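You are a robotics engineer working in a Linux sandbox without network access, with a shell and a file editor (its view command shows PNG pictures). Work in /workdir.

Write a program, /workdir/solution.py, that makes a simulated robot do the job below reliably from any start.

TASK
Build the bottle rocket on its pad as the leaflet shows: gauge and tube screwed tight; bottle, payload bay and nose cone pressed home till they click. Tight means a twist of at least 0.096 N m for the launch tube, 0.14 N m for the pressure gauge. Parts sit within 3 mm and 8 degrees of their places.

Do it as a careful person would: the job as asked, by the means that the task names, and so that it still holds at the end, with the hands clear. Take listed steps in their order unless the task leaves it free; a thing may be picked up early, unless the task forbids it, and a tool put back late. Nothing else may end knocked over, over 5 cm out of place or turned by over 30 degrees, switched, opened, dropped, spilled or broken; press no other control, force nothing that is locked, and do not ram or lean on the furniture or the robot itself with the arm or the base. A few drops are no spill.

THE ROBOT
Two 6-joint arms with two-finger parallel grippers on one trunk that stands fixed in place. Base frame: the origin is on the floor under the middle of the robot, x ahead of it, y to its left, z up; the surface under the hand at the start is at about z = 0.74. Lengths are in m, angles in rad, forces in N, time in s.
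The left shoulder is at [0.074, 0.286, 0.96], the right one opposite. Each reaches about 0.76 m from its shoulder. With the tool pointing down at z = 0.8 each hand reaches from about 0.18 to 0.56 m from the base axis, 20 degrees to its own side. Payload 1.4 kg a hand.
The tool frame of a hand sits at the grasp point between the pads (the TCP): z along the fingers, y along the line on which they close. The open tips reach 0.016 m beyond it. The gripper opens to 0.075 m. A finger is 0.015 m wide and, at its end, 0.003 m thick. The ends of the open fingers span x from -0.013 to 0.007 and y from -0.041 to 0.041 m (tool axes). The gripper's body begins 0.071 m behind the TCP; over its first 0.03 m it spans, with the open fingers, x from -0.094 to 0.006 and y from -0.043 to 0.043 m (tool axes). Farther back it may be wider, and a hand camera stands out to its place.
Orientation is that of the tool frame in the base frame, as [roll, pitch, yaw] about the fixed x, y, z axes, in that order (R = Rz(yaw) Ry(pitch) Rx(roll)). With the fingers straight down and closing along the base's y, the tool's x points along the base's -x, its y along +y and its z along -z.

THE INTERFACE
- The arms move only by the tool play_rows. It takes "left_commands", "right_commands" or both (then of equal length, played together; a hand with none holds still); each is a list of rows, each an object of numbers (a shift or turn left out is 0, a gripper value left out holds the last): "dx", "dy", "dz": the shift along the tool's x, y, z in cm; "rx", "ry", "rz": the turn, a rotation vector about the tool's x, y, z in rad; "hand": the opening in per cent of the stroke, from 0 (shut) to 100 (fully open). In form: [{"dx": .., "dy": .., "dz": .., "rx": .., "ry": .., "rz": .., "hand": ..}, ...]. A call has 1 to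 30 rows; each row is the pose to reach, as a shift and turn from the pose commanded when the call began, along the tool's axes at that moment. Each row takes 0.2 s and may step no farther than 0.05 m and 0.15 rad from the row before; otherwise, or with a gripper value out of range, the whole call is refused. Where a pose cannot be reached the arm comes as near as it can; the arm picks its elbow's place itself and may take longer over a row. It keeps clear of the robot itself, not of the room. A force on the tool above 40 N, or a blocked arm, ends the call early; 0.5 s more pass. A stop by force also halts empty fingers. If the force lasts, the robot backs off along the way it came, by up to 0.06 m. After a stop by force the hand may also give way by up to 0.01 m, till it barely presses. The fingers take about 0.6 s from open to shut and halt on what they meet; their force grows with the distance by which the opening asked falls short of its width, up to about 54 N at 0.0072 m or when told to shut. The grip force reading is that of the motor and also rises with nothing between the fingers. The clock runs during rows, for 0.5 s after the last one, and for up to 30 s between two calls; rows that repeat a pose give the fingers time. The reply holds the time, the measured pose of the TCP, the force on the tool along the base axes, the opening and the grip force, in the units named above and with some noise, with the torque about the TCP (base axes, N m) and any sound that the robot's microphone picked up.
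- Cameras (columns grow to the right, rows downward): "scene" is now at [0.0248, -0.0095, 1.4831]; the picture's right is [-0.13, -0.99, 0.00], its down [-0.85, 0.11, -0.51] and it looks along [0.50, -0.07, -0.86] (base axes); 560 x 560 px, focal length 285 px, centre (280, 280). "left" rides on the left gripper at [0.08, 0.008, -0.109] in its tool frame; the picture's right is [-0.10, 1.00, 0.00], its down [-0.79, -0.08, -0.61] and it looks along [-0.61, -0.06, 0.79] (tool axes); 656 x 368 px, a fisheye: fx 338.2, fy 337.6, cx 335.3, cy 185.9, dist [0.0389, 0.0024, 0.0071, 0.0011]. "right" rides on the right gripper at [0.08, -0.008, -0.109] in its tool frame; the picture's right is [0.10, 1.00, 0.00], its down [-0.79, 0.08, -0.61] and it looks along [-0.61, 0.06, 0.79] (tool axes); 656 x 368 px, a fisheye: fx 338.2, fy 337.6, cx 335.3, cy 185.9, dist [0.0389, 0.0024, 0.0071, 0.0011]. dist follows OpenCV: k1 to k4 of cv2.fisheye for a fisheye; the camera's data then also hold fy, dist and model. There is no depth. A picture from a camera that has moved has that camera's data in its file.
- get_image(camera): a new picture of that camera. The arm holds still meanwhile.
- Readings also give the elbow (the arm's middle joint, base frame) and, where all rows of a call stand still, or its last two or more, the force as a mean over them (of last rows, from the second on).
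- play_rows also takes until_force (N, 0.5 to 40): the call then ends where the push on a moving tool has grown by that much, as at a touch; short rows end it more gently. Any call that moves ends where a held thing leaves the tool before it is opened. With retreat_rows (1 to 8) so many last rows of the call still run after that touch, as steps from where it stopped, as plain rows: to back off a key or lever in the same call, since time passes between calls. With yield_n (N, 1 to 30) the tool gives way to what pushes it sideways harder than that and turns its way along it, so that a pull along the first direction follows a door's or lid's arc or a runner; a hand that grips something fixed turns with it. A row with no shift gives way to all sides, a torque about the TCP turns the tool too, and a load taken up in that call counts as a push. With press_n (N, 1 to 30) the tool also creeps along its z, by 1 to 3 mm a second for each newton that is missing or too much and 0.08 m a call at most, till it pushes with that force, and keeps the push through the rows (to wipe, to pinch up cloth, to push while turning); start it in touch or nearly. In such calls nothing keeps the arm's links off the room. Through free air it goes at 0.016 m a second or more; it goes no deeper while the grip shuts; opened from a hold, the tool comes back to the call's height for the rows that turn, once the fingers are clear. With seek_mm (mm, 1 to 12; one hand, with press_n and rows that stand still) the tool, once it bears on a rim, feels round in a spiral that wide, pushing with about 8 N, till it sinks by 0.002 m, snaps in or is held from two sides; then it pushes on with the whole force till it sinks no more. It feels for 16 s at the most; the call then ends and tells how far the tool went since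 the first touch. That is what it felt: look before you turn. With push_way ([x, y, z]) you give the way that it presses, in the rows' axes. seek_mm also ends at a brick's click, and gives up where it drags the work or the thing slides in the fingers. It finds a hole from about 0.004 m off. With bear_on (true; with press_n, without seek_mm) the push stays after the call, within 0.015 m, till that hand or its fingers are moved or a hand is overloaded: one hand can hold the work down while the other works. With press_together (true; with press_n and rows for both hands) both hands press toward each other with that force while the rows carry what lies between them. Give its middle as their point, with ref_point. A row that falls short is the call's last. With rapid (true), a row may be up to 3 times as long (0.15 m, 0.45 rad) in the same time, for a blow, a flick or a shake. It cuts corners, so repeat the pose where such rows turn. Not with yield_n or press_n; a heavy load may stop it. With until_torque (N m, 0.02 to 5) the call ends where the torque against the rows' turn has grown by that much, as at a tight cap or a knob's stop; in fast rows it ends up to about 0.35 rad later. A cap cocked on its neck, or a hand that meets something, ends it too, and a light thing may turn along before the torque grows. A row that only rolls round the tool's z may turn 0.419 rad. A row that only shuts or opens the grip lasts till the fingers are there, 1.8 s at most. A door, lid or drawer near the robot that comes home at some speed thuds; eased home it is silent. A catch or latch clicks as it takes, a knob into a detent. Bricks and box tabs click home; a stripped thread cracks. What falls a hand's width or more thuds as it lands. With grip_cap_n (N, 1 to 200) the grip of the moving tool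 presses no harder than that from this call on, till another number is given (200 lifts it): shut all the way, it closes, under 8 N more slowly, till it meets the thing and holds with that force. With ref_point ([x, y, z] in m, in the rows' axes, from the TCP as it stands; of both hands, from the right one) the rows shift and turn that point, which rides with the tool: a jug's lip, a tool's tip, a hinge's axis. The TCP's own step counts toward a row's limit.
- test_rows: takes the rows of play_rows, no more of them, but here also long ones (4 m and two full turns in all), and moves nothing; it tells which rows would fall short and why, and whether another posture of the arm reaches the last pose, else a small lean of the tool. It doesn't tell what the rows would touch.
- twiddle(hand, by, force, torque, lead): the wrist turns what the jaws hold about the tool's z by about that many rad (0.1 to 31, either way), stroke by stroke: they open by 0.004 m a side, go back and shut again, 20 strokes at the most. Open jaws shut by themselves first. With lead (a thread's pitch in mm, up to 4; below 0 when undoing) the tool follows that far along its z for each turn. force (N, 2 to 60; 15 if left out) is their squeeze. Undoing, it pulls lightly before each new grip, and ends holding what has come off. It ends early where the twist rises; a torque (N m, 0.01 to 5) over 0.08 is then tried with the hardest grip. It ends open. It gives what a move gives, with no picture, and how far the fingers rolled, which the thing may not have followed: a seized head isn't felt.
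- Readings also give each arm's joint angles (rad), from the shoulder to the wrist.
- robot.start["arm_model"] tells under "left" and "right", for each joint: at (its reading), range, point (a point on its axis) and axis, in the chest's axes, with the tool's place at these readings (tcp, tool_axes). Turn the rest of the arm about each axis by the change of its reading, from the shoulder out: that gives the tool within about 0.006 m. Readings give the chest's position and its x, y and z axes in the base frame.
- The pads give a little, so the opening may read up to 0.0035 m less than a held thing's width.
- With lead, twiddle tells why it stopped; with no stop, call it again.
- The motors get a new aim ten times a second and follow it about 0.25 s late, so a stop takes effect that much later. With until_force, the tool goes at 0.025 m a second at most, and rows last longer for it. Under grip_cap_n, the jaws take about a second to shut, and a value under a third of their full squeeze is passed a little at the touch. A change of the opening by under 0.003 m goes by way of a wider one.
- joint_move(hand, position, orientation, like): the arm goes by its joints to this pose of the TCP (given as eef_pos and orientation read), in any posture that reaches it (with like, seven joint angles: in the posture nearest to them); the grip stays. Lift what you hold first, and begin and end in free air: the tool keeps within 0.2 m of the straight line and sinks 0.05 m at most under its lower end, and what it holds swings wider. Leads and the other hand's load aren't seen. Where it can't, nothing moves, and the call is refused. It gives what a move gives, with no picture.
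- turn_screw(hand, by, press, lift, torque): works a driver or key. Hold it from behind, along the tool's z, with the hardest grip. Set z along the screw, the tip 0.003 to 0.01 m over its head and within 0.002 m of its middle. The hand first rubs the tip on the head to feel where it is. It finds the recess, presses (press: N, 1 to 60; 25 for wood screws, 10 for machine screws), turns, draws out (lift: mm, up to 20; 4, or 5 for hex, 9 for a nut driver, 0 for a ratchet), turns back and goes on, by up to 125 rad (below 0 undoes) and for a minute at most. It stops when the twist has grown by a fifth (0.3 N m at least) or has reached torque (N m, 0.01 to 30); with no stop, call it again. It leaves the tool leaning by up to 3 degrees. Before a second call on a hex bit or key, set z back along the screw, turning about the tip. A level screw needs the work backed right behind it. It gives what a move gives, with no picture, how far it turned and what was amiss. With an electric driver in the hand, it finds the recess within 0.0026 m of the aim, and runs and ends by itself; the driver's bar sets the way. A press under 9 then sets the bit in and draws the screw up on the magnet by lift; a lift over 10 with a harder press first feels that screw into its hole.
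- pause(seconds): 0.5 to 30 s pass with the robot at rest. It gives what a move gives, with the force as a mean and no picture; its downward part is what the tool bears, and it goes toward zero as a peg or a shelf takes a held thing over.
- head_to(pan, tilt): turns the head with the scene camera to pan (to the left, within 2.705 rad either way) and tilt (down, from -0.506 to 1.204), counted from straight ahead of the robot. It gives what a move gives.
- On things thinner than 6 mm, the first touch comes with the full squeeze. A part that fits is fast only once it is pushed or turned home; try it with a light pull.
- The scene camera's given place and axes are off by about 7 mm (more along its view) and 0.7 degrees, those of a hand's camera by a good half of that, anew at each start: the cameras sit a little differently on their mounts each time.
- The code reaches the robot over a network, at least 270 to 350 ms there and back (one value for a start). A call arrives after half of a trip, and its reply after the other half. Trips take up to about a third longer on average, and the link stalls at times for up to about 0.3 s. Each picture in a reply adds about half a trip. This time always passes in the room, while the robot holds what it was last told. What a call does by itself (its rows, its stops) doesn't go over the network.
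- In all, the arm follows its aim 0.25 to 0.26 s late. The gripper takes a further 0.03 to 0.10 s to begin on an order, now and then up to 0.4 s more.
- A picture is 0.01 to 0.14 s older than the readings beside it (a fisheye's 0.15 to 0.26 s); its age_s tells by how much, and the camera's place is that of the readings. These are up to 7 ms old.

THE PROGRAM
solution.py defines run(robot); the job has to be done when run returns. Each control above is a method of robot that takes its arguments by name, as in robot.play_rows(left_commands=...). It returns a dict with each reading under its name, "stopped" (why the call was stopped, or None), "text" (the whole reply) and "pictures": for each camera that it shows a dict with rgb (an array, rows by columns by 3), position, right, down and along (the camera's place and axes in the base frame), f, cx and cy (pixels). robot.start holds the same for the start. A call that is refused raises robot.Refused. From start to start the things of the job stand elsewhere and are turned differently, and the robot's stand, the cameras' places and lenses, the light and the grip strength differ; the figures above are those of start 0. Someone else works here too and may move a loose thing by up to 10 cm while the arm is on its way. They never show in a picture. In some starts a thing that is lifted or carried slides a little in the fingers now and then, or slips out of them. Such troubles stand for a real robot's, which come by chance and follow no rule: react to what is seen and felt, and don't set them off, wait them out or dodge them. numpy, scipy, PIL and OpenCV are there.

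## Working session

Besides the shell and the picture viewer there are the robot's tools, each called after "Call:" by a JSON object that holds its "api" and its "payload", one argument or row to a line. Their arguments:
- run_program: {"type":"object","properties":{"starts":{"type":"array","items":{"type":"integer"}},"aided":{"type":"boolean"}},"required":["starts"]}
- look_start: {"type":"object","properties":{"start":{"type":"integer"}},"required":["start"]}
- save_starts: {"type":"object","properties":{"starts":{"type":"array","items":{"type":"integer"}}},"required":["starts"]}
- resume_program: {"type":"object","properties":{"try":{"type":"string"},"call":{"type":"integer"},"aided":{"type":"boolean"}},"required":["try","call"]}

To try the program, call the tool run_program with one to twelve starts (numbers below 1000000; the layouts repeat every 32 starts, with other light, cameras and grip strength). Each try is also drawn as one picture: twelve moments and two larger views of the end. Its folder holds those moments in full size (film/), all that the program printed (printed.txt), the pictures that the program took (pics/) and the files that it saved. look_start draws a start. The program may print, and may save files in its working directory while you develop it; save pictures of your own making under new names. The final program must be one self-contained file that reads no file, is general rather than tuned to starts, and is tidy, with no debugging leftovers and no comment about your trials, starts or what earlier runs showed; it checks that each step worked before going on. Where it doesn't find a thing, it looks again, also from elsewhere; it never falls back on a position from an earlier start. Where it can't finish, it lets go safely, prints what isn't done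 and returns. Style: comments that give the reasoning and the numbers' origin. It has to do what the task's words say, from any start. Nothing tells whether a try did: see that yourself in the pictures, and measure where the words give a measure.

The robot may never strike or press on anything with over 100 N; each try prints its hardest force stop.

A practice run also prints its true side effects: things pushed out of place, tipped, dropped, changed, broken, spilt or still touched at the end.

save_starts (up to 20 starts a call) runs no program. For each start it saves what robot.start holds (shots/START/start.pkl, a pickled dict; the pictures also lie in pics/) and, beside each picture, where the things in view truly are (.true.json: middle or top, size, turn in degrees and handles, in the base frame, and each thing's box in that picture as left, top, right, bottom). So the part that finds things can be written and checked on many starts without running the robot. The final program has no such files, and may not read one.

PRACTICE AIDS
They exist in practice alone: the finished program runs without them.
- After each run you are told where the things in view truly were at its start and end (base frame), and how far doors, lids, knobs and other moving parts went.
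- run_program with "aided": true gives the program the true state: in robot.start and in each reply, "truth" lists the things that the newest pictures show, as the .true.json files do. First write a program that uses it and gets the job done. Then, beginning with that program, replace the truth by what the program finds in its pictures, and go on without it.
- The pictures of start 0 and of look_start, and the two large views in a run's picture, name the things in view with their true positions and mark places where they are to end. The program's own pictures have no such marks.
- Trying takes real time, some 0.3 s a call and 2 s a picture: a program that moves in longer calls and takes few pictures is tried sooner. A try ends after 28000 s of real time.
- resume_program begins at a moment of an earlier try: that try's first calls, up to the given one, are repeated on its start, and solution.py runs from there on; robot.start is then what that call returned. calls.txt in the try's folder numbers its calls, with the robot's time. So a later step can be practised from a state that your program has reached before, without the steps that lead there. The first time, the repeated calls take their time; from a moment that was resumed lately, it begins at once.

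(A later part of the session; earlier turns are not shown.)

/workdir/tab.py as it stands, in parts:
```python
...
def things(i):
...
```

View /workdir/v/a.png

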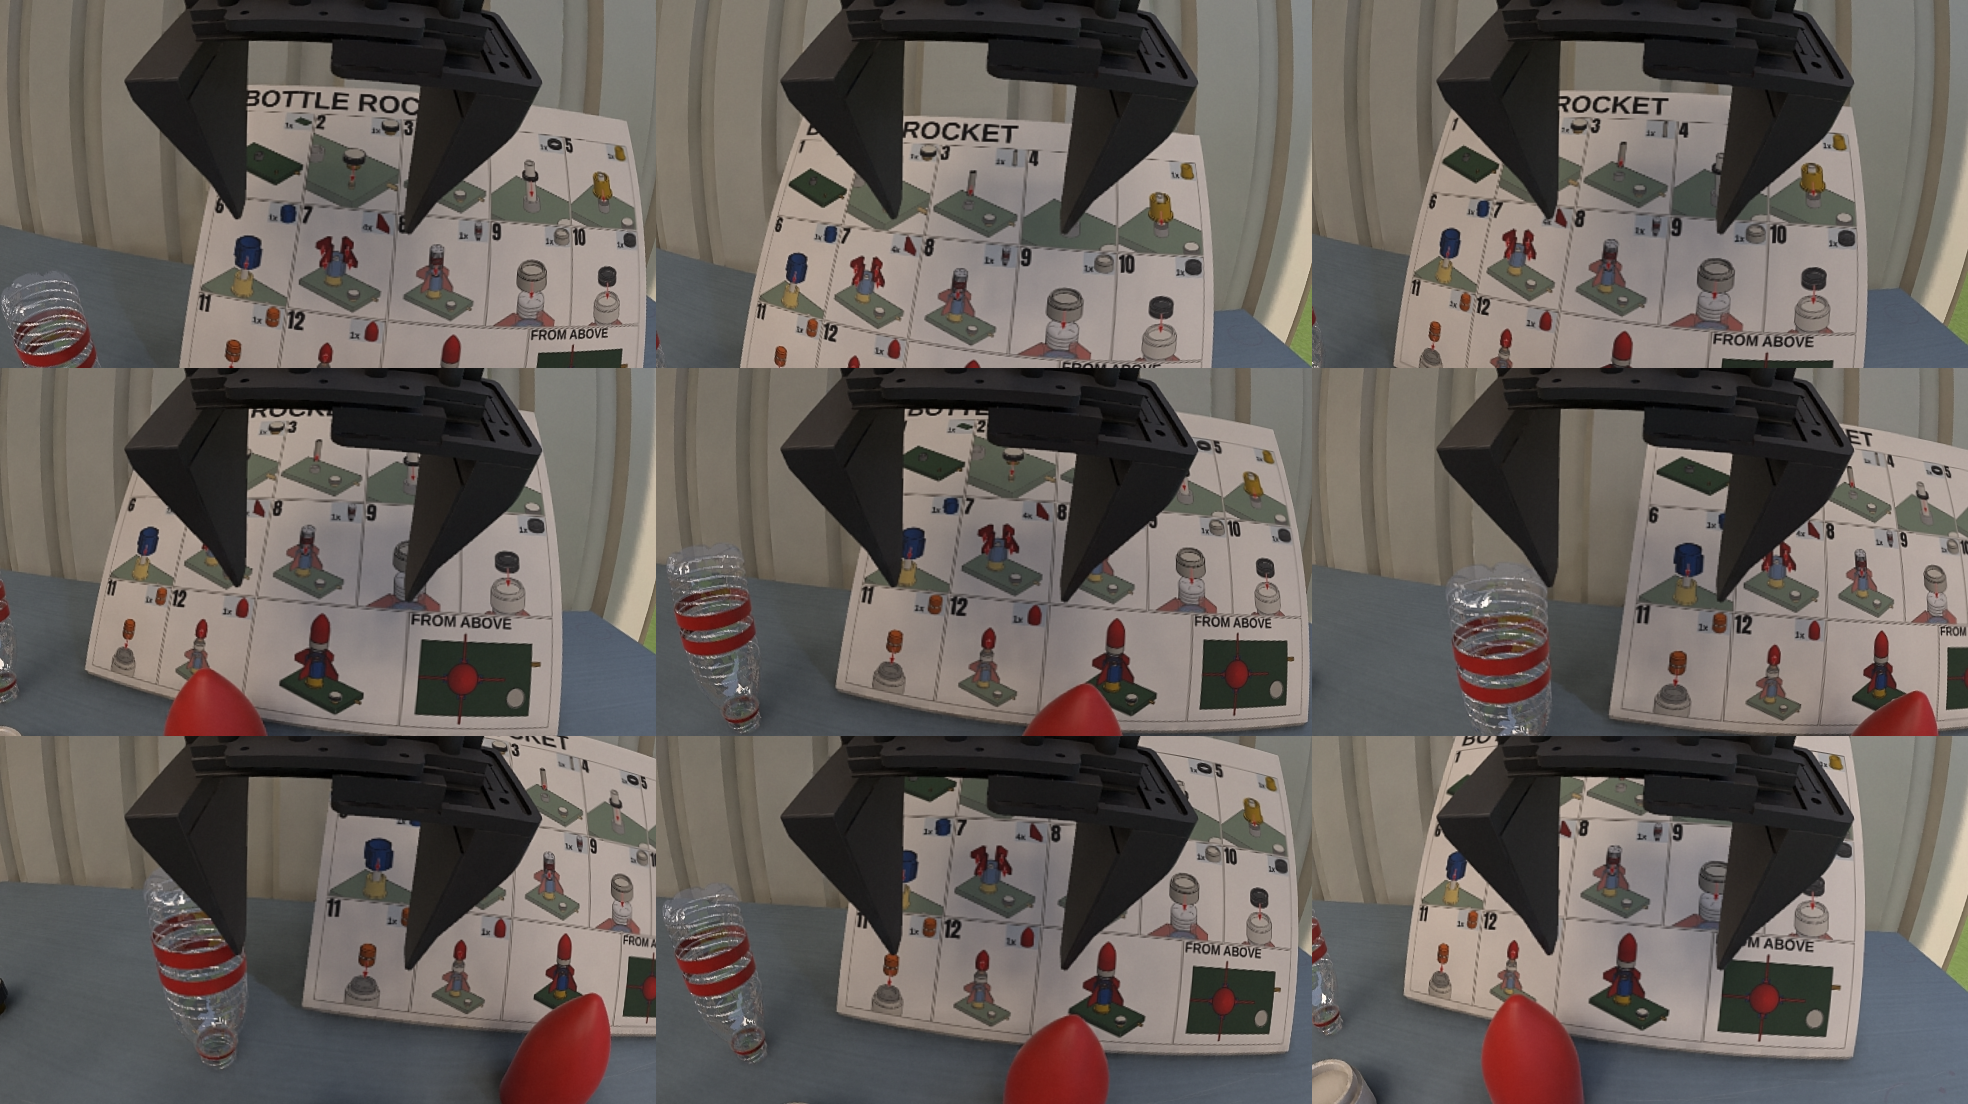

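```bash
cd /workdir; python3 -c "
import cv2,numpy as np,glob
fs=sorted(glob.glob('runs/005_start0/pics/*right.png'))[1:]
ims=[cv2.imread(f)[::-1,::-1] for f in fs]
def c(i,x,y,r=48): return cv2.resize(ims[i][y-r:y+r,x-r:x+r],(384,384),interpolation=cv2.INTER_CUBIC)
t=[c(0,352,168),c(1,318,195),c(0,530,185),c(2,500,185),c(0,335,275),c(1,305,300),c(1,408,310),c(1,500,315),c(3,320,300,56),c(3,470,310,56),c(8,310,255,56),c(6,362,240)]
cv2.imwrite('v/a.png',np.vstack([np.hstack(t[j*4:j*4+4]) for j in range(3)]))
"
```

```text
(no output)
```

View /workdir/v/a.png

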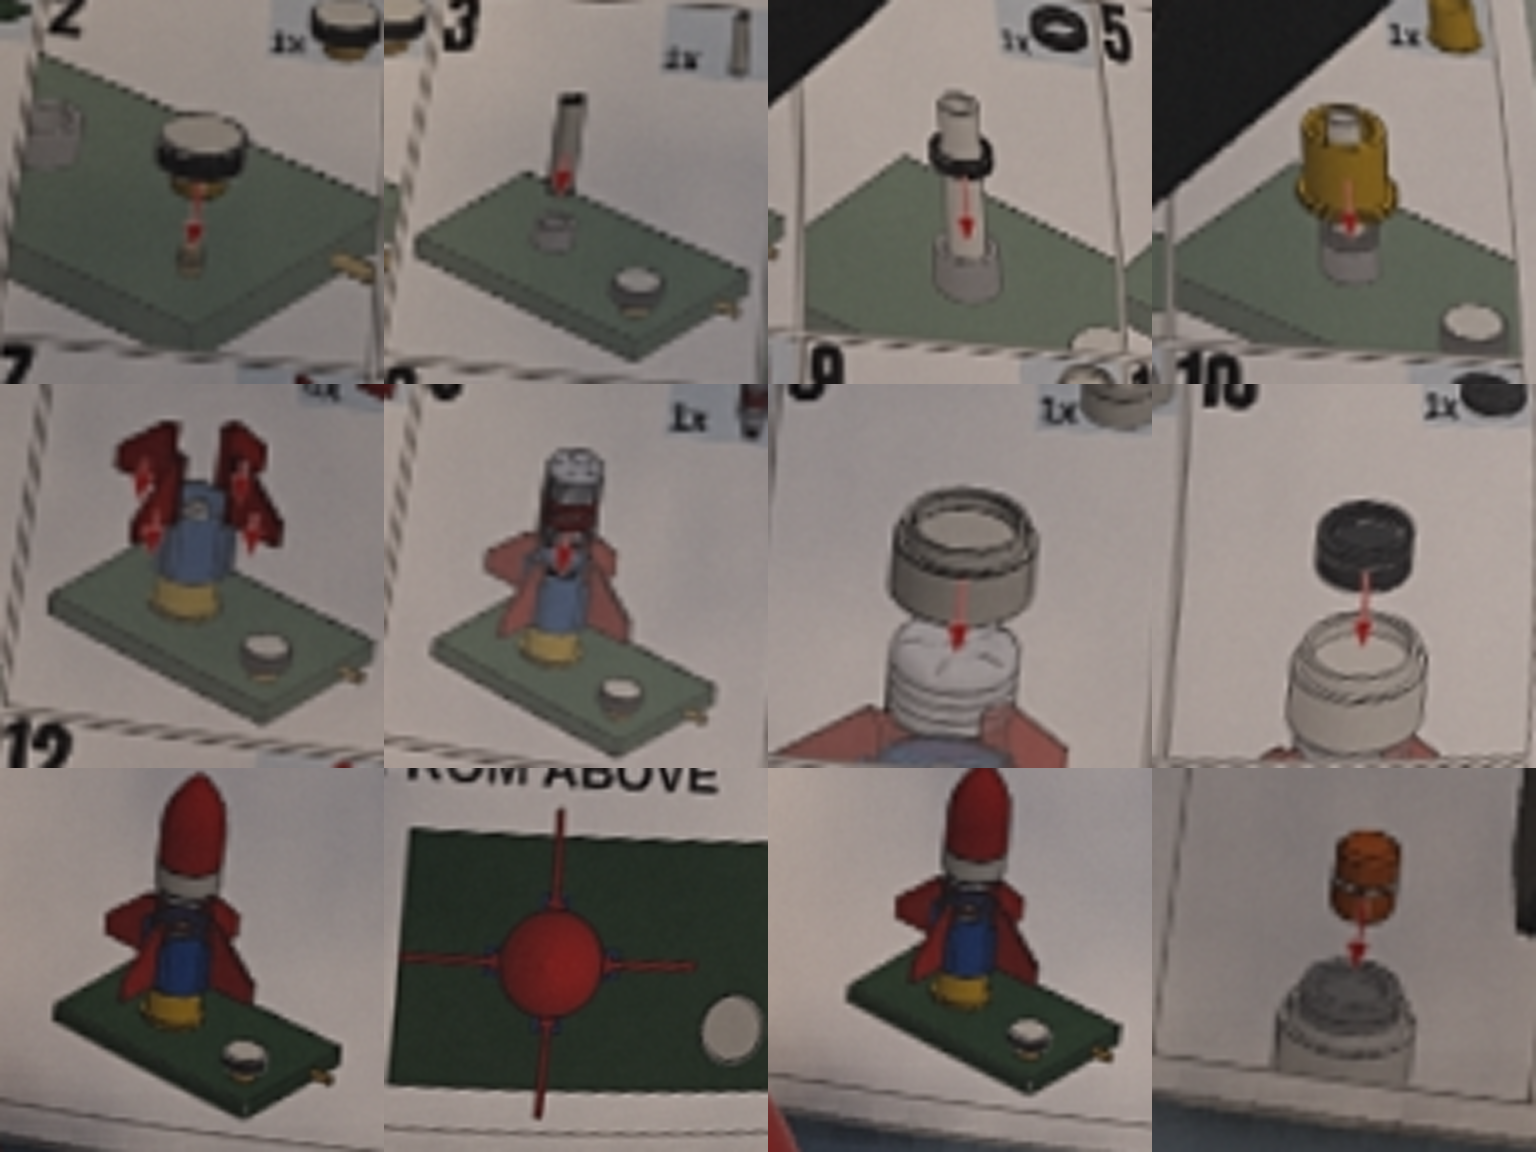

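```bash
cd /workdir; cat > kin0.py <<'E'
import numpy as np,pickle
from scipy.spatial.transform import Rotation as Rot
np.set_printoptions(precision=4, suppress=True, linewidth=200)
IDX=[0,1,3,4,5,6]
def rodr(a,t):
    K=np.array([[0,-a[2],a[1]],[a[2],0,-a[0]],[-a[1],a[0],0]])
    return np.eye(3)+np.sin(t)*K+(1-np.cos(t))*K@K
class Kin:
    def __init__(s,m):
        s.at=np.array(m['at'])[IDX]; s.pt=np.array(m['point'])[IDX]+[0,0,0.96]; s.ax=np.array(m['axis'])[IDX]
        s.ax/=np.linalg.norm(s.ax,axis=1)[:,None]
        s.rng=np.array(m['range'])[IDX]; s.p=np.array(m['tcp'])+[0,0,0.96]; s.R=Rot.from_matrix(np.array(m['tool_axes']).T).as_matrix()
    def fk(s,q):
        R=np.eye(3); t=np.zeros(3); P=[];A=[]
        for i in range(6):
            P.append(R@s.pt[i]+t); A.append(R@s.ax[i])
            Q=rodr(s.ax[i],q[i]-s.at[i]); t=t+R@(s.pt[i]-Q@s.pt[i]); R=R@Q
        return R@s.p+t,R@s.R,np.array(P),np.array(A)
if __name__=='__main__':
  for i in (0,5,13):
    st=pickle.load(open(f'shots/{i}/start.pkl','rb'))
    for a in ('left','right'):
        k=Kin(st['arm_model'][a]); p,R,P,A=k.fk(np.array([0,0,np.pi/2,np.pi/2,np.pi/2,0]))
        print(a,p,R.round(4).tolist()); print(np.hstack([P,A]))
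E
python3 kin0.py
```

```text
left [0.2809 0.3    1.0437] [[-1.0, 0.0001, 0.0001], [0.0001, 1.0, -0.0001], [-0.0001, -0.0001, -1.0]]
[[ 0.06    0.3     0.9191  0.      0.     -1.    ]
 [ 0.08    0.3     0.96    0.      1.      0.    ]
 [ 0.08    0.3     1.224   0.      1.     -0.    ]
 [ 0.3249  0.2999  1.284   0.      1.      0.    ]
 [ 0.3645  0.3     1.21    1.     -0.      0.    ]
 [ 0.325   0.3     1.1747 -0.0001  0.0001  1.    ]]
right [ 0.281  -0.3     1.0437] [[-1.0, 0.0, -0.0], [0.0, 1.0, 0.0], [0.0, 0.0, -1.0]]
[[ 0.06   -0.3     0.9191  0.      0.      1.    ]
 [ 0.08   -0.3     0.96    0.      1.      0.    ]
 [ 0.08   -0.3     1.224   0.      1.     -0.    ]
 [ 0.325  -0.2999  1.2839  0.      1.      0.    ]
 [ 0.3646 -0.3     1.21   -1.      0.     -0.    ]
 [ 0.3251 -0.2999  1.1746  0.      0.     -1.    ]]
left [0.281  0.3    1.0437] [[-1.0, 0.0, -0.0001], [0.0, 1.0, -0.0], [0.0001, -0.0, -1.0]]
[[ 0.06    0.3     0.9191  0.      0.     -1.    ]
 [ 0.0801  0.3     0.96   -0.      1.      0.    ]
 [ 0.08    0.3     1.224  -0.      1.      0.    ]
 [ 0.325   0.3     1.2839 -0.      1.     -0.    ]
 [ 0.3645  0.3     1.21    1.      0.     -0.0001]
 [ 0.3251  0.3     1.1746  0.0001  0.      1.    ]]
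right [ 0.2811 -0.3     1.0437] [[-1.0, -0.0, -0.0], [-0.0, 1.0, 0.0], [0.0, 0.0, -1.0]]
[[ 0.06   -0.3     0.9191  0.      0.      1.    ]
 [ 0.08   -0.3     0.96   -0.0001  1.      0.    ]
 [ 0.08   -0.3     1.224  -0.0001  1.     -0.    ]
 [ 0.325  -0.2999  1.284  -0.0001  1.     -0.    ]
 [ 0.3646 -0.3     1.21   -1.     -0.0001  0.0001]
 [ 0.325  -0.3     1.1747  0.      0.     -1.    ]]
left [0.281  0.3    1.0438] [[-1.0, 0.0001, 0.0], [0.0001, 1.0, 0.0], [-0.0, 0.0, -1.0]]
[[ 0.06    0.3     0.9191  0.      0.     -1.    ]
 [ 0.08    0.2999  0.96    0.0001  1.      0.    ]
 [ 0.08    0.2999  1.224   0.0001  1.      0.    ]
 [ 0.3251  0.3     1.284   0.0001  1.      0.    ]
 [ 0.3645  0.3     1.2101  1.     -0.0001  0.    ]
 [ 0.325   0.3     1.1747 -0.0001  0.      1.    ]]
right [ 0.281  -0.3     1.0437] [[-1.0, -0.0, 0.0002], [-0.0, 1.0, -0.0001], [-0.0002, -0.0001, -1.0]]
[[ 0.06   -0.3     0.9191  0.      0.      1.    ]
 [ 0.08   -0.3     0.96   -0.      1.      0.    ]
 [ 0.08   -0.2999  1.224  -0.      1.      0.    ]
 [ 0.325  -0.3     1.284  -0.      1.     -0.    ]
 [ 0.3644 -0.3     1.21   -1.      0.     -0.0002]
 [ 0.325  -0.3     1.1747  0.0002 -0.0001 -1.    ]]
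```

```bash
cd /workdir; cat > lib1.py <<'E'
import numpy as np, pickle, json, os, time, math
import cv2
from scipy.spatial.transform import Rotation as Rot
np.set_printoptions(precision=4, suppress=True, linewidth=200)
def rpy(o): return Rot.from_euler('xyz', o).as_matrix()
DOWN = np.diag([-1.,1.,-1.])
def Rz(a): c,s=math.cos(a),math.sin(a); return np.array([[c,-s,0],[s,c,0],[0,0,1.]])
def Ry(a): c,s=math.cos(a),math.sin(a); return np.array([[c,0,s],[0,1.,0],[-s,0,c]])
def Rx(a): c,s=math.cos(a),math.sin(a); return np.array([[1.,0,0],[0,c,-s],[0,s,c]])
def rv(R): return Rot.from_matrix(R).as_rotvec()
def rm(w): return Rot.from_rotvec(w).as_matrix()
SIDE={'left':1,'right':-1}
LO=np.array([-2.58,-1.535,0.035,-1.535,0.035,-2.059]); HI=np.array([2.58,2.059,3.054,1.535,3.106,2.059])
# q in right-arm convention (left: q0, q5 negated, q4 -> pi - q4)
def toq(side,j):
    q=np.array(j,float)[[0,1,3,4,5,6]]
    if side>0: q[0]=-q[0]; q[5]=-q[5]; q[4]=np.pi-q[4]
    return q
def fk(side,q,full=False):
    R=Rz(q[0]); p=np.array([0.06,0.3*side,0.96]); P=[p]; A=[R[:,2]]
    p=p+R@[0.02,0,0]; P.append(p); A.append(R[:,1]); R=R@Ry(q[1])
    p=p+R@[0,0,0.264]; P.append(p); A.append(R[:,1]); R=R@Ry(q[2]-np.pi/2)
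    p=p+R@[0.245,0,0.06]; P.append(p); A.append(R[:,1]); R=R@Ry(q[3]-np.pi/2)
    p=p+R@[0,0,-0.074]; P.append(p); A.append(-R[:,0]); R=R@Rx(np.pi/2-q[4])
    P.append(p); A.append(-R[:,2]); R=R@Rz(-q[5])
    p=p+R@[-0.044,0,-0.1663]; R=R@DOWN
    return (p,R,np.array(P),np.array(A)) if full else (p,R)
def ik(side,p,R):
    W=p-0.1663*R[:,2]-0.044*R[:,0]-[0.06,0.3*side,0.96]
    q0=math.atan2(W[1],W[0]); M=Rz(-q0)@R@DOWN
    th=math.atan2(M[0,2],M[2,2]); a=-math.asin(np.clip(M[1,2],-1,1))
    N=Rx(-a)@Ry(-th)@M; q5=-math.atan2(N[1,0],N[0,0])
    r=math.hypot(W[0],W[1])-0.02+0.074*math.sin(th); h=W[2]+0.074*math.cos(th)
    L1=0.264; L2=math.hypot(0.245,0.06); d=math.hypot(r,h)
    c=(d*d-L1*L1-L2*L2)/(2*L1*L2)
    if abs(c)>1: return None
    b=math.acos(c); q1=math.atan2(r,h)-math.atan2(L2*math.sin(b),L1+L2*c)
    q2=b+math.atan2(0.06,0.245); q3=th-q1-q2+np.pi
    return np.array([q0,q1,q2,q3,np.pi/2-a,q5])
def margin(side,p,R):
    q=ik(side,np.array(p,float),R)
    if q is None: return -1
    return min((q-LO).min(),(HI-q).min(),q[2]-0.24)
def pose(yaw,tilt=0,roll=0): return Rz(yaw)@Ry(-tilt)@DOWN@Rz(roll)
E
python3 -c "
from lib1 import *
st=pickle.load(open('shots/0/start.pkl','rb'))
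for a in SIDE:
    q=toq(SIDE[a],st[a+'_joint angles']); p,R=fk(SIDE[a],q); print(p,st[a+'_eef_pos'],rv(R.T@rpy(st[a+'_orientation'])),ik(SIDE[a],p,R)-q)
q=np.array([.3,.4,1.2,.9,1.1,.7]); print(ik(-1,*fk(-1,q)))
from kin0 import Kin
k=Kin(st['arm_model']['left']); print(k.fk(q)[0],fk(1,toq(1,[*q[:2],0,*q[2:]]))[0])
k=Kin(st['arm_model']['right']); print(k.fk(q)[0],fk(-1,q)[0])
for z in (0.75,0.78,0.82,0.86,0.9,0.95,1.0,1.03,1.06):
    s=f'{z:.2f} '
    for t in (0,10,20,30,40,50,60,70,80,90):
        ok=[r for r in np.arange(0.1,0.9,0.005) if margin(-1,[0.06+r,-0.3,z],pose(0,np.radians(t)))>0.08]
        s+=f'{t}:{min(ok):.2f}-{max(ok):.2f} ' if ok else f'{t}:   --     '
    print(s)
for z in (0.75,0.8,0.86,0.95):
    s=f'{z:.2f} '
    for y in (0,30,60,90,110):
        ok=[r for r in np.arange(0.1,0.9,0.005) if margin(-1,[0.06+r,-0.3,z],pose(np.radians(y),0))>0.08]
        s+=f'yaw{y}:{min(ok):.2f}-{max(ok):.2f} ' if ok else f'{y}:   --     '
    print(s)
from tab import things
import collections
D=collections.defaultdict(list)
for i in range(32):
    T=things(i)
    for n,t in T.items():
        for tt in (t if n=='fins' else [t]):
            x,y,_=tt['centre']; D[n].append(min(np.hypot(x-.06,y-.3),np.hypot(x-.06,y+.3)))
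for n in D: print(n,np.sort(D[n])[::-1][:12].round(2),min(D[n]))
print(things(0).keys()); print([things(i).get('bottle holder') for i in range(32) if things(i).get('bottle holder')][:2])
"
```

```text
[0.2681 0.0587 1.0096] [0.2679, 0.0584, 1.0097] [ 0.0004  0.0003 -0.0006] [ 0.  0. -0.  0.  0.  0.]
[ 0.3255 -0.3192  0.9627] [0.3256, -0.3191, 0.9623] [-0.0001  0.0001 -0.0006] [ 0.  0.  0. -0.  0.  0.]
[0.3 0.4 1.2 0.9 1.1 0.7]
[0.4771 0.0655 1.0681] [0.4771 0.0656 1.0681]
[ 0.4771 -0.0655  1.0681] [ 0.4771 -0.0656  1.0681]
0.75 0:0.10-0.49 10:0.12-0.53 20:0.17-0.58 30:0.21-0.62 40:0.25-0.66 50:0.28-0.69 60:0.34-0.72 70:0.44-0.74 80:0.53-0.75 90:0.61-0.75 
0.78 0:0.10-0.49 10:0.11-0.53 20:0.15-0.57 30:0.20-0.62 40:0.25-0.66 50:0.29-0.69 60:0.31-0.72 70:0.41-0.74 80:0.51-0.76 90:0.60-0.76 
0.82 0:0.10-0.48 10:0.10-0.52 20:0.10-0.57 30:0.16-0.61 40:0.22-0.65 50:0.27-0.69 60:0.31-0.72 70:0.36-0.75 80:0.48-0.76 90:0.58-0.77 
0.86 0:0.10-0.47 10:0.10-0.51 20:0.10-0.56 30:0.10-0.60 40:0.12-0.64 50:0.24-0.68 60:0.30-0.72 70:0.34-0.75 80:0.42-0.76 90:0.55-0.77 
0.90 0:0.10-0.44 10:0.10-0.50 20:0.10-0.54 30:0.10-0.59 40:0.10-0.63 50:0.15-0.68 60:0.25-0.71 70:0.32-0.74 80:0.36-0.76 90:0.50-0.78 
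0.95 0:0.10-0.40 10:0.10-0.47 20:0.10-0.52 30:0.10-0.57 40:0.10-0.62 50:0.12-0.66 60:0.17-0.70 70:0.21-0.73 80:0.33-0.76 90:0.36-0.78 
1.00 0:0.14-0.31 10:0.10-0.42 20:0.10-0.49 30:0.10-0.54 40:0.10-0.59 50:0.10-0.64 60:0.14-0.68 70:0.19-0.72 80:0.23-0.75 90:0.33-0.77 
1.03 0:   --     10:0.15-0.37 20:0.11-0.46 30:0.10-0.52 40:0.10-0.57 50:0.10-0.62 60:0.13-0.67 70:0.17-0.71 80:0.21-0.74 90:0.24-0.76 
1.06 0:   --     10:   --     20:0.15-0.42 30:0.11-0.50 40:0.10-0.55 50:0.10-0.60 60:0.13-0.65 70:0.15-0.70 80:0.19-0.73 90:0.23-0.76 
0.75 yaw0:0.10-0.49 yaw30:0.10-0.50 yaw60:0.10-0.51 yaw90:0.12-0.53 yaw110:0.13-0.55 
0.80 yaw0:0.10-0.49 yaw30:0.10-0.49 yaw60:0.10-0.51 yaw90:0.10-0.53 yaw110:0.10-0.54 
0.86 yaw0:0.10-0.47 yaw30:0.10-0.47 yaw60:0.10-0.49 yaw90:0.10-0.51 yaw110:0.10-0.52 
0.95 yaw0:0.10-0.40 yaw30:0.10-0.41 yaw60:0.10-0.42 yaw90:0.10-0.44 yaw110:0.11-0.46 
launch pad [0.58 0.54 0.51 0.5  0.5  0.5  0.5  0.49 0.49 0.48 0.47 0.47] 0.35922694776422326
neck seal [0.72 0.66 0.65 0.64 0.6  0.6  0.6  0.59 0.59 0.58 0.58 0.52] 0.15786703265723342
release collar [0.7  0.67 0.58 0.53 0.52 0.51 0.48 0.47 0.46 0.44 0.39 0.39] 0.20455317157159897
fin can [0.56 0.49 0.43 0.41 0.4  0.4  0.38 0.37 0.37 0.36 0.36 0.35] 0.21637467504308355
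ballast weight [0.68 0.59 0.54 0.52 0.52 0.51 0.51 0.48 0.44 0.44 0.41 0.37] 0.1451206394693739
rolled parachute [0.68 0.61 0.59 0.57 0.55 0.52 0.51 0.51 0.5  0.5  0.46 0.44] 0.20576199843508516
launch tube [0.72 0.69 0.63 0.6  0.6  0.6  0.59 0.59 0.54 0.54 0.53 0.53] 0.3279817068069498
rocket bottle [0.7  0.67 0.66 0.66 0.65 0.64 0.64 0.64 0.61 0.61 0.54 0.53] 0.2054555913086816
payload bay [0.7  0.65 0.65 0.62 0.61 0.6  0.59 0.58 0.58 0.56 0.55 0.55] 0.24545875417267154
nose cone [0.65 0.64 0.59 0.59 0.59 0.58 0.58 0.53 0.52 0.51 0.51 0.51] 0.2059368835347374
pressure gauge [0.71 0.6  0.53 0.53 0.52 0.5  0.49 0.47 0.47 0.47 0.46 0.42] 0.159
fin holder [0.49 0.47 0.46 0.42 0.39 0.39 0.39 0.39 0.38 0.38 0.37 0.36] 0.287020905161976
fins [0.55 0.53 0.53 0.52 0.51 0.5  0.49 0.49 0.49 0.48 0.48 0.47] 0.21518828964420902
bottle holder [0.53 0.53 0.51 0.46 0.35] 0.34658476596642274
dict_keys(['launch pad', 'neck seal', 'release collar', 'fin can', 'ballast weight', 'rolled parachute', 'launch tube', 'rocket bottle', 'payload bay', 'nose cone', 'pressure gauge', 'fin holder', 'fins'])
[{'name': 'bottle holder', 'centre': [0.584, 0.355, 0.751], 'size': [0.17, 0.064, 0.022], 'yaw': -94.0, 'tilt': 0, 'foot_top_z': [0.74, 0.762], 'box': [260, 255, 353, 294]}, {'name': 'bottle holder', 'centre': [0.585, 0.222, 0.751], 'size': [0.17, 0.064, 0.022], 'yaw': -85.0, 'tilt': 0, 'foot_top_z': [0.74, 0.762], 'box': [326, 214, 423, 262]}]
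```

```bash
cd /workdir; cat > arm1.py <<'E'
LOG=[]
class Arm:
    def __init__(s, robot, name):
        s.robot=robot; s.name=name; s.r=robot.start; s.side=SIDE[name]
        s.p,s.R=s.read()
    def read(s):
        return np.array(s.r[s.name+'_eef_pos']), rpy(s.r[s.name+'_orientation'])
    def q(s): return toq(s.side,s.r[s.name+'_joint angles'])
    def go(s,p,R=None,hand=None,step=0.04,hold=0,quiet=False,**kw):
        p=np.array(p,float); R=s.R if R is None else R
        if margin(s.side,p,R)<0.02: print('UNREACHABLE',p); return None
        while True:
            d=s.R.T@(p-s.p); w=rv(s.R.T@R)
            n=max(1,int(np.ceil(max(np.linalg.norm(d)/step,np.linalg.norm(w)/0.14))))
            m=min(n,30-hold)
            rows=[]
            for i in list(range(1,m+1))+[m]*hold:
                f=i/n
                row=dict(zip(['dx','dy','dz','rx','ry','rz'],[*map(float,d*f*100),*map(float,w*f)]))
                if hand is not None: row['hand']=float(hand)
                rows.append(row)
            s.r=s.robot.play_rows(**{s.name+'_commands':rows},**kw)
            s.p=s.p+s.R@d*m/n; s.R=s.R@rm(w*m/n)
            rp,rR=s.read()
            if not quiet: print(s.name,'go',s.p,'err',((rp-s.p)*1000).round(1),np.degrees(rv(rR@s.R.T)).round(2),'F',s.r[s.name+'_wrist_force'],'gap',s.r[s.name+'_finger_gap'],s.r['stopped'] or '')
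            if m==n or s.r['stopped']: return s.r
    def shot(s,tag='',cam=None):
        r=s.robot.get_image(camera=cam or s.name)
        LOG.append(dict(tag=tag,cam=cam or s.name,arm=s.name,pic=r['pictures'][cam or s.name],read={k:v for k,v in s.r.items() if k not in('pictures','truth')},truth=r.get('truth'),cmd=(s.p,s.R)))
        return r
def dump(): pickle.dump(LOG,open('log.pkl','wb'))
def aim(side,pt,dist,tilt,dyaw=0,up=0.2):
    "pose whose camera sees pt at dist, 'up' rad above the picture's middle"
    pt=np.array(pt,float)
    yaw=math.atan2(pt[1]-0.3*side,pt[0]-0.06)+dyaw
    R=pose(yaw,tilt); a=math.atan2(0.61,0.79)-up
    c=pt-R@np.array([-math.sin(a),0,math.cos(a)])*dist
    return c-R@[0.08,0.008*side,-0.109],R
E
cat > e1.py <<'E'
def run(robot):
    R=Arm(robot,'right'); L=Arm(robot,'left')
    T={t['name']:t for t in robot.start['truth']}
    L.go([0.28,0.42,1.0])
    def visit(A,name,pt,views):
        for dist,tilt,dy in views:
            p,Q=aim(A.side,pt,dist,tilt,dy)
            if margin(A.side,p,Q)<0.05: print('skip',name); continue
            A.go([*A.p[:2],max(A.p[2],0.90)]); A.go([*p[:2],max(p[2],0.90)],Q); A.go(p,Q,hold=2); A.shot(name)
    def top(n): return [*T[n]['centre'][:2],T[n]['foot_top_z'][1]]
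    for n in ['rolled parachute','ballast weight','neck seal']:
        visit(R,n,top(n),[(0.15,0,0),(0.17,0.6,0)])
    visit(R,'fin',[0.381,-0.322,0.81],[(0.15,0,0),(0.15,0.6,0.3),(0.15,0.,1.5),(0.15,0.,-1.0)])
    visit(R,'bay',top('payload bay'),[(0.17,0.2,0.)])
    visit(R,'pad',[0.43,-0.08,0.77],[(0.25,0,0.),(0.17,0.0,0),(0.17,0.6,0)])
    R.go([0.3,-0.35,0.97],pose(0))
    visit(L,'collar',top('release collar'),[(0.15,-0.3,0),(0.15,0,0),(0.17,0.6,0)])
    visit(L,'can',top('fin can'),[(0.15,-0.3,0),(0.15,0,0),(0.15,0.6,0)])
    visit(L,'tube',top('launch tube'),[(0.15,0.1,0),(0.15,0.6,0)])
    visit(L,'gauge',top('pressure gauge'),[(0.2,0.4,0.5),(0.2,0.7,0.6)])
    dump()
E
cat lib1.py arm1.py e1.py > solution.py
```

```text
(no output)
```

Call:
{"api": "run_program", "payload": {
  "starts": [0],
  "aided": true
}}

```text
start 0: the program ran to its end; ended at 122 s after 84 calls; force stops 0; side effects: none; picture: runs/006_start0/film.png
truly, at the start (base frame, m): launch pad middle [0.429, -0.077, 0.761], turned -82.0 degrees; neck seal middle [0.291, -0.08, 0.744], turned -3.0 degrees; release collar middle [0.281, 0.035, 0.763], turned -34.0 degrees; fin can middle [0.348, 0.272, 0.771], turned 133.0 degrees; rocket fin middle [0.381, -0.322, 0.778], turned -68.0 degrees; rocket fin middle [0.42, -0.307, 0.778], turned -68.0 degrees; rocket fin middle [0.459, -0.291, 0.778], turned -68.0 degrees; rocket fin middle [0.498, -0.276, 0.778], turned -68.0 degrees; ballast weight middle [0.294, -0.253, 0.749], turned -143.0 degrees; rolled parachute middle [0.301, -0.423, 0.757], turned 114.0 degrees; launch tube middle [0.534, 0.166, 0.793], turned -56.0 degrees; rocket bottle middle [0.66, -0.091, 0.809], turned -107.0 degrees; payload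 bay middle [0.585, -0.182, 0.756], turned 7.0 degrees; nose cone middle [0.641, -0.321, 0.786], turned 91.0 degrees; pressure gauge middle [0.64, 0.147, 0.754], turned 8.0 degrees; fin holder middle [0.439, -0.297, 0.747], turned -68.0 degrees
truly, at the end (base frame, m): launch pad middle [0.429, -0.077, 0.761], turned -82.0 degrees; neck seal middle [0.291, -0.08, 0.744], turned -3.0 degrees; release collar middle [0.281, 0.035, 0.763], turned -34.0 degrees; fin can middle [0.348, 0.272, 0.771], turned 133.0 degrees; rocket fin middle [0.381, -0.322, 0.778], turned -68.0 degrees; rocket fin middle [0.42, -0.307, 0.778], turned -68.0 degrees; rocket fin middle [0.459, -0.291, 0.778], turned -68.0 degrees; rocket fin middle [0.498, -0.276, 0.778], turned -68.0 degrees; ballast weight middle [0.294, -0.253, 0.749], turned -143.0 degrees; rolled parachute middle [0.301, -0.423, 0.757], turned 114.0 degrees; launch tube middle [0.534, 0.166, 0.793], turned -56.0 degrees; rocket bottle middle [0.66, -0.091, 0.809], turned -107.0 degrees; payload bay middle [0.585, -0.182, 0.756], turned 7.0 degrees; nose cone middle [0.641, -0.321, 0.786], turned 91.0 degrees; pressure gauge middle [0.64, 0.147, 0.754], turned 8.0 degrees; bottle holder middle [0.506, 0.208, 0.751], turned -56.0 degrees
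 err [ -29.6 -138.    96.5] [ -0.19   1.23 -51.27] F [0.2, 0.7, 0.6] gap 0.075 
right go [ 0.3  -0.35  0.97] err [-117.4   67.4   51.8] [ -2.29  -8.68 -42.56] F [-1.6, 1.2, -3.1] gap 0.075 
left go [0.28 0.42 1.  ] err [-1.5  1.4 -0.5] [0.4  0.06 0.12] F [0.0, 0.2, 0.1] gap 0.075 
UNREACHABLE [0.2881 0.014  0.9   ]
left go [0.2881 0.014  0.8064] err [2.1 1.  1.7] [-0.16 -0.25  0.27] F [-0.8, 1.1, 0.0] gap 0.075 
UNREACHABLE [0.2881 0.014  0.9   ]
left go [0.2837 0.0193 0.9   ] err [ 1.5 -1.   0.9] [0.03 0.14 0.18] F [2.4, -3.3, 1.1] gap 0.075 
left go [0.2837 0.0193 0.8116] err [ 1.5 -1.4  4.2] [-0.19 -0.04  0.06] F [0.7, 0.2, 0.0] gap 0.075 
left go [0.2837 0.0193 0.9   ] err [ 0.2  0.4 -2.3] [0.34 0.4  0.12] F [-1.7, 2.5, -2.1] gap 0.075 
left go [0.2617 0.0456 0.9   ] err [ 1.  -1.3  0.5] [-0.    0.09  0.13] F [4.4, -3.6, -0.3] gap 0.075 
left go [0.2617 0.0456 0.8247] err [ 1.2 -1.9  2.7] [-0.4  -0.24  0.18] F [0.1, 0.4, 0.4] gap 0.075 
left go [0.2617 0.0456 0.9   ] err [-1.7 -0.9 -4.3] [ 0.24  0.16 -0.03] F [1.6, -0.3, -1.5] gap 0.075 
left go [0.3678 0.262  0.9   ] err [0.1 0.1 1.5] [-0.4  -0.36 -0.21] F [-5.2, 0.6, -1.1] gap 0.075 
left go [0.3678 0.262  0.8234] err [ 0.9 -0.4  0.3] [-0.42 -0.53 -0.22] F [0.3, -0.1, 1.0] gap 0.075 
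left go [0.3678 0.262  0.9   ] err [-3.7 -0.8 -3. ] [-0.36  0.04 -0.21] F [0.4, 0.3, -1.1] gap 0.075 
left go [0.3609 0.2627 0.9   ] err [-0.1 -0.2 -1.3] [-0.19  0.13 -0.15] F [5.1, 0.1, 0.3] gap 0.075 
left go [0.3609 0.2627 0.8286] err [-0.9 -1.   0.1] [-0.37 -0.48 -0.04] F [-0.1, 0.5, 1.2] gap 0.075 
left go [0.3609 0.2627 0.9   ] err [-1.8  0.3 -2.2] [-0.19  0.19  0.02] F [-0.4, -0.4, -1.9] gap 0.075 
left go [0.3441 0.2643 0.9   ] err [0.6 0.4 0.3] [-0.25  0.2  -0.22] F [0.7, -0.4, 0.3] gap 0.075 
left go [0.3441 0.2643 0.8319] err [4.3 1.1 0.5] [-0.21 -0.44 -0.04] F [0.5, -0.3, -0.4] gap 0.075 
skip tube
left go [0.3441 0.2643 0.9   ] err [-0.2  2.2 -1.9] [-0.14  0.3   0.02] F [-0.4, -0.1, -3.1] gap 0.075 
left go [0.5288 0.1591 0.9   ] err [-0.5  2.9  2.4] [-0.22 -0.18  0.34] F [1.7, -0.4, 1.0] gap 0.075 
left go [0.5288 0.1591 0.8699] err [1.3 2.7 2.1] [-0.13 -0.2   0.4 ] F [-0.1, -0.4, 1.0] gap 0.075 
skip gauge
left go [0.5288 0.1591 0.9   ] err [-1.2  2.7 -4. ] [0.02 0.35 0.35] F [2.1, -1.1, -0.7] gap 0.075 
left go [0.5939 0.1221 0.9   ] err [-1.  -1.9  1.9] [-0.35 -0.13 -0.23] F [-6.1, 4.2, -0.7] gap 0.075 
left go [0.5939 0.1221 0.8165] err [-0.1 -1.9  3.2] [-0.35 -0.13 -0.23] F [-0.1, 0.4, 0.4] gap 0.075
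```

```bash
cd /workdir; ls . runs/006_start0; grep -n "right" runs/006_start0/printed.txt | cut -c1-150 | tail -22; cat > mont.py <<'E'
import cv2,numpy as np,pickle,sys
def mont(ims,cols,fn,labels=None):
    ims=[np.ascontiguousarray(i) for i in ims]
    if labels:
        for i,l in zip(ims,labels): cv2.putText(i,str(l),(4,16),0,0.55,(0,255,255),1,cv2.LINE_AA)
    while len(ims)%cols: ims.append(np.zeros_like(ims[0]))
    cv2.imwrite(fn,np.vstack([np.hstack(ims[j:j+cols]) for j in range(0,len(ims),cols)]))
E
python3 -c "
from mont import *
import glob
fs=sorted(glob.glob('runs/006_start0/pics/*.png'))[3:]
print(len(fs))
ims=[cv2.imread(f)[::-1,::-1] for f in fs]
mont(ims[:12],3,'v/a.png',range(12)); mont(ims[12:],3,'v/b.png',range(12,30))
"
```

```text
.:
arm1.py
e1.py
kin0.py
lib0.py
lib1.py
pics
runs
shots
solution.py
start0
tab.py
v

runs/006_start0:
calls.txt
film
film.png
log.pkl
pics
printed.txt
solution.py
20:right go [ 0.2706 -0.0884  0.9   ] err [  2.1  -7.1 102.5] [-0.38  2.29 -1.19] F [-0.6, -2.3, -2.8] gap 0.075 
21:right go [ 0.3953 -0.315   0.9   ] err [-0.9 -8.4 99.3] [ 0.16  1.71 -0.7 ] F [-5.8, 0.8, -3.1] gap 0.075 
22:right go [ 0.3953 -0.315   0.8356] err [ -2.   -8.2 100.1] [ 0.26  2.16 -1.1 ] F [1.6, 0.5, 0.9] gap 0.075 
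23:right go [ 0.3953 -0.315   0.9   ] err [-3.  -8.4 99.8] [ 0.23  1.76 -1.16] F [-2.7, 0.6, -3.3] gap 0.075 
24:right go [ 0.3761 -0.3149  0.9   ] err [  0.7  -9.7 100.9] [-0.24  2.35 -1.71] F [3.2, 0.8, 1.9] gap 0.075 
25:right go [ 0.3761 -0.3149  0.8389] err [ -1.8  -9.7 103.2] [-0.03  1.58 -1.45] F [-0.9, 0.6, 0.0] gap 0.075 
26:right go [ 0.3761 -0.3149  0.9   ] err [-1.  -9.1 97.5] [ 0.03  2.24 -1.33] F [-0.2, 0.1, -1.6] gap 0.075 
27:right go [ 0.375  -0.3073  0.9   ] err [ -0.1  -8.5 100.4] [ 0.32  2.07 -1.72] F [-5.3, -1.2, -2.4] gap 0.075 
28:right go [ 0.375  -0.3073  0.8356] err [ -2.6  -6.9 103.8] [ 0.24  2.32 -1.55] F [1.5, 0.4, 0.9] gap 0.075 
29:right go [ 0.375  -0.3073  0.9   ] err [ -1.8  -7.1 100.1] [ 0.25  2.37 -1.49] F [-2.4, -0.7, -2.1] gap 0.075 
30:right go [ 0.3946 -0.3302  0.9   ] err [-0.  -7.6 98.7] [ 0.15  2.26 -1.08] F [-0.6, 1.2, -0.3] gap 0.075 
31:right go [ 0.3946 -0.3302  0.8356] err [-2.1 -8.1 99.8] [ 0.08  2.16 -1.14] F [1.7, 0.2, 0.9] gap 0.075 
33:right go [ 0.3946 -0.3302  0.9   ] err [-1.3 -6.6 99.2] [-0.04  1.9  -1.26] F [-5.1, 1.6, -2.5] gap 0.075 
34:right go [ 0.3998 -0.0887  0.9   ] err [  -1.2 -139.    98.9] [ -0.44   1.21 -51.22] F [-3.8, -0.6, -2.2] gap 0.075 
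35:right go [ 0.3998 -0.0887  0.8853] err [  -2.1 -139.1   97.4] [ -0.92   1.88 -51.32] F [1.7, 0.1, 1.4] gap 0.075 
36:right go [ 0.3998 -0.0887  0.9   ] err [  -1.6 -139.3   99. ] [ -0.51   1.32 -51.16] F [1.2, -0.8, -0.1] gap 0.075 
37:right go [ 0.4301 -0.0706  0.9   ] err [ -26.7 -159.1   98. ] [ -0.5    1.2  -51.22] F [-1.2, 0.2, -0.3] gap 0.075 
38:right go [ 0.4301 -0.0706  0.8135] err [ -30.2 -160.9   96.6] [ -0.78   1.71 -51.15] F [2.8, -0.1, 1.0] gap 0.075 
39:right go [ 0.4301 -0.0706  0.9   ] err [ -28.1 -160.3   96.8] [ -0.5    1.2  -51.22] F [-5.1, -0.8, -3.0] gap 0.075 
40:right go [ 0.4083 -0.0836  0.9   ] err [ -30.2 -139.1   96.7] [ -0.57   1.61 -51.21] F [2.5, 1.0, 1.6] gap 0.075 
41:right go [ 0.4083 -0.0836  0.8087] err [ -29.6 -138.    96.5] [ -0.19   1.23 -51.27] F [0.2, 0.7, 0.6] gap 0.075 
42:right go [ 0.3  -0.35  0.97] err [-117.4   67.4   51.8] [ -2.29  -8.68 -42.56] F [-1.6, 1.2, -3.1] gap 0.075 
21
```

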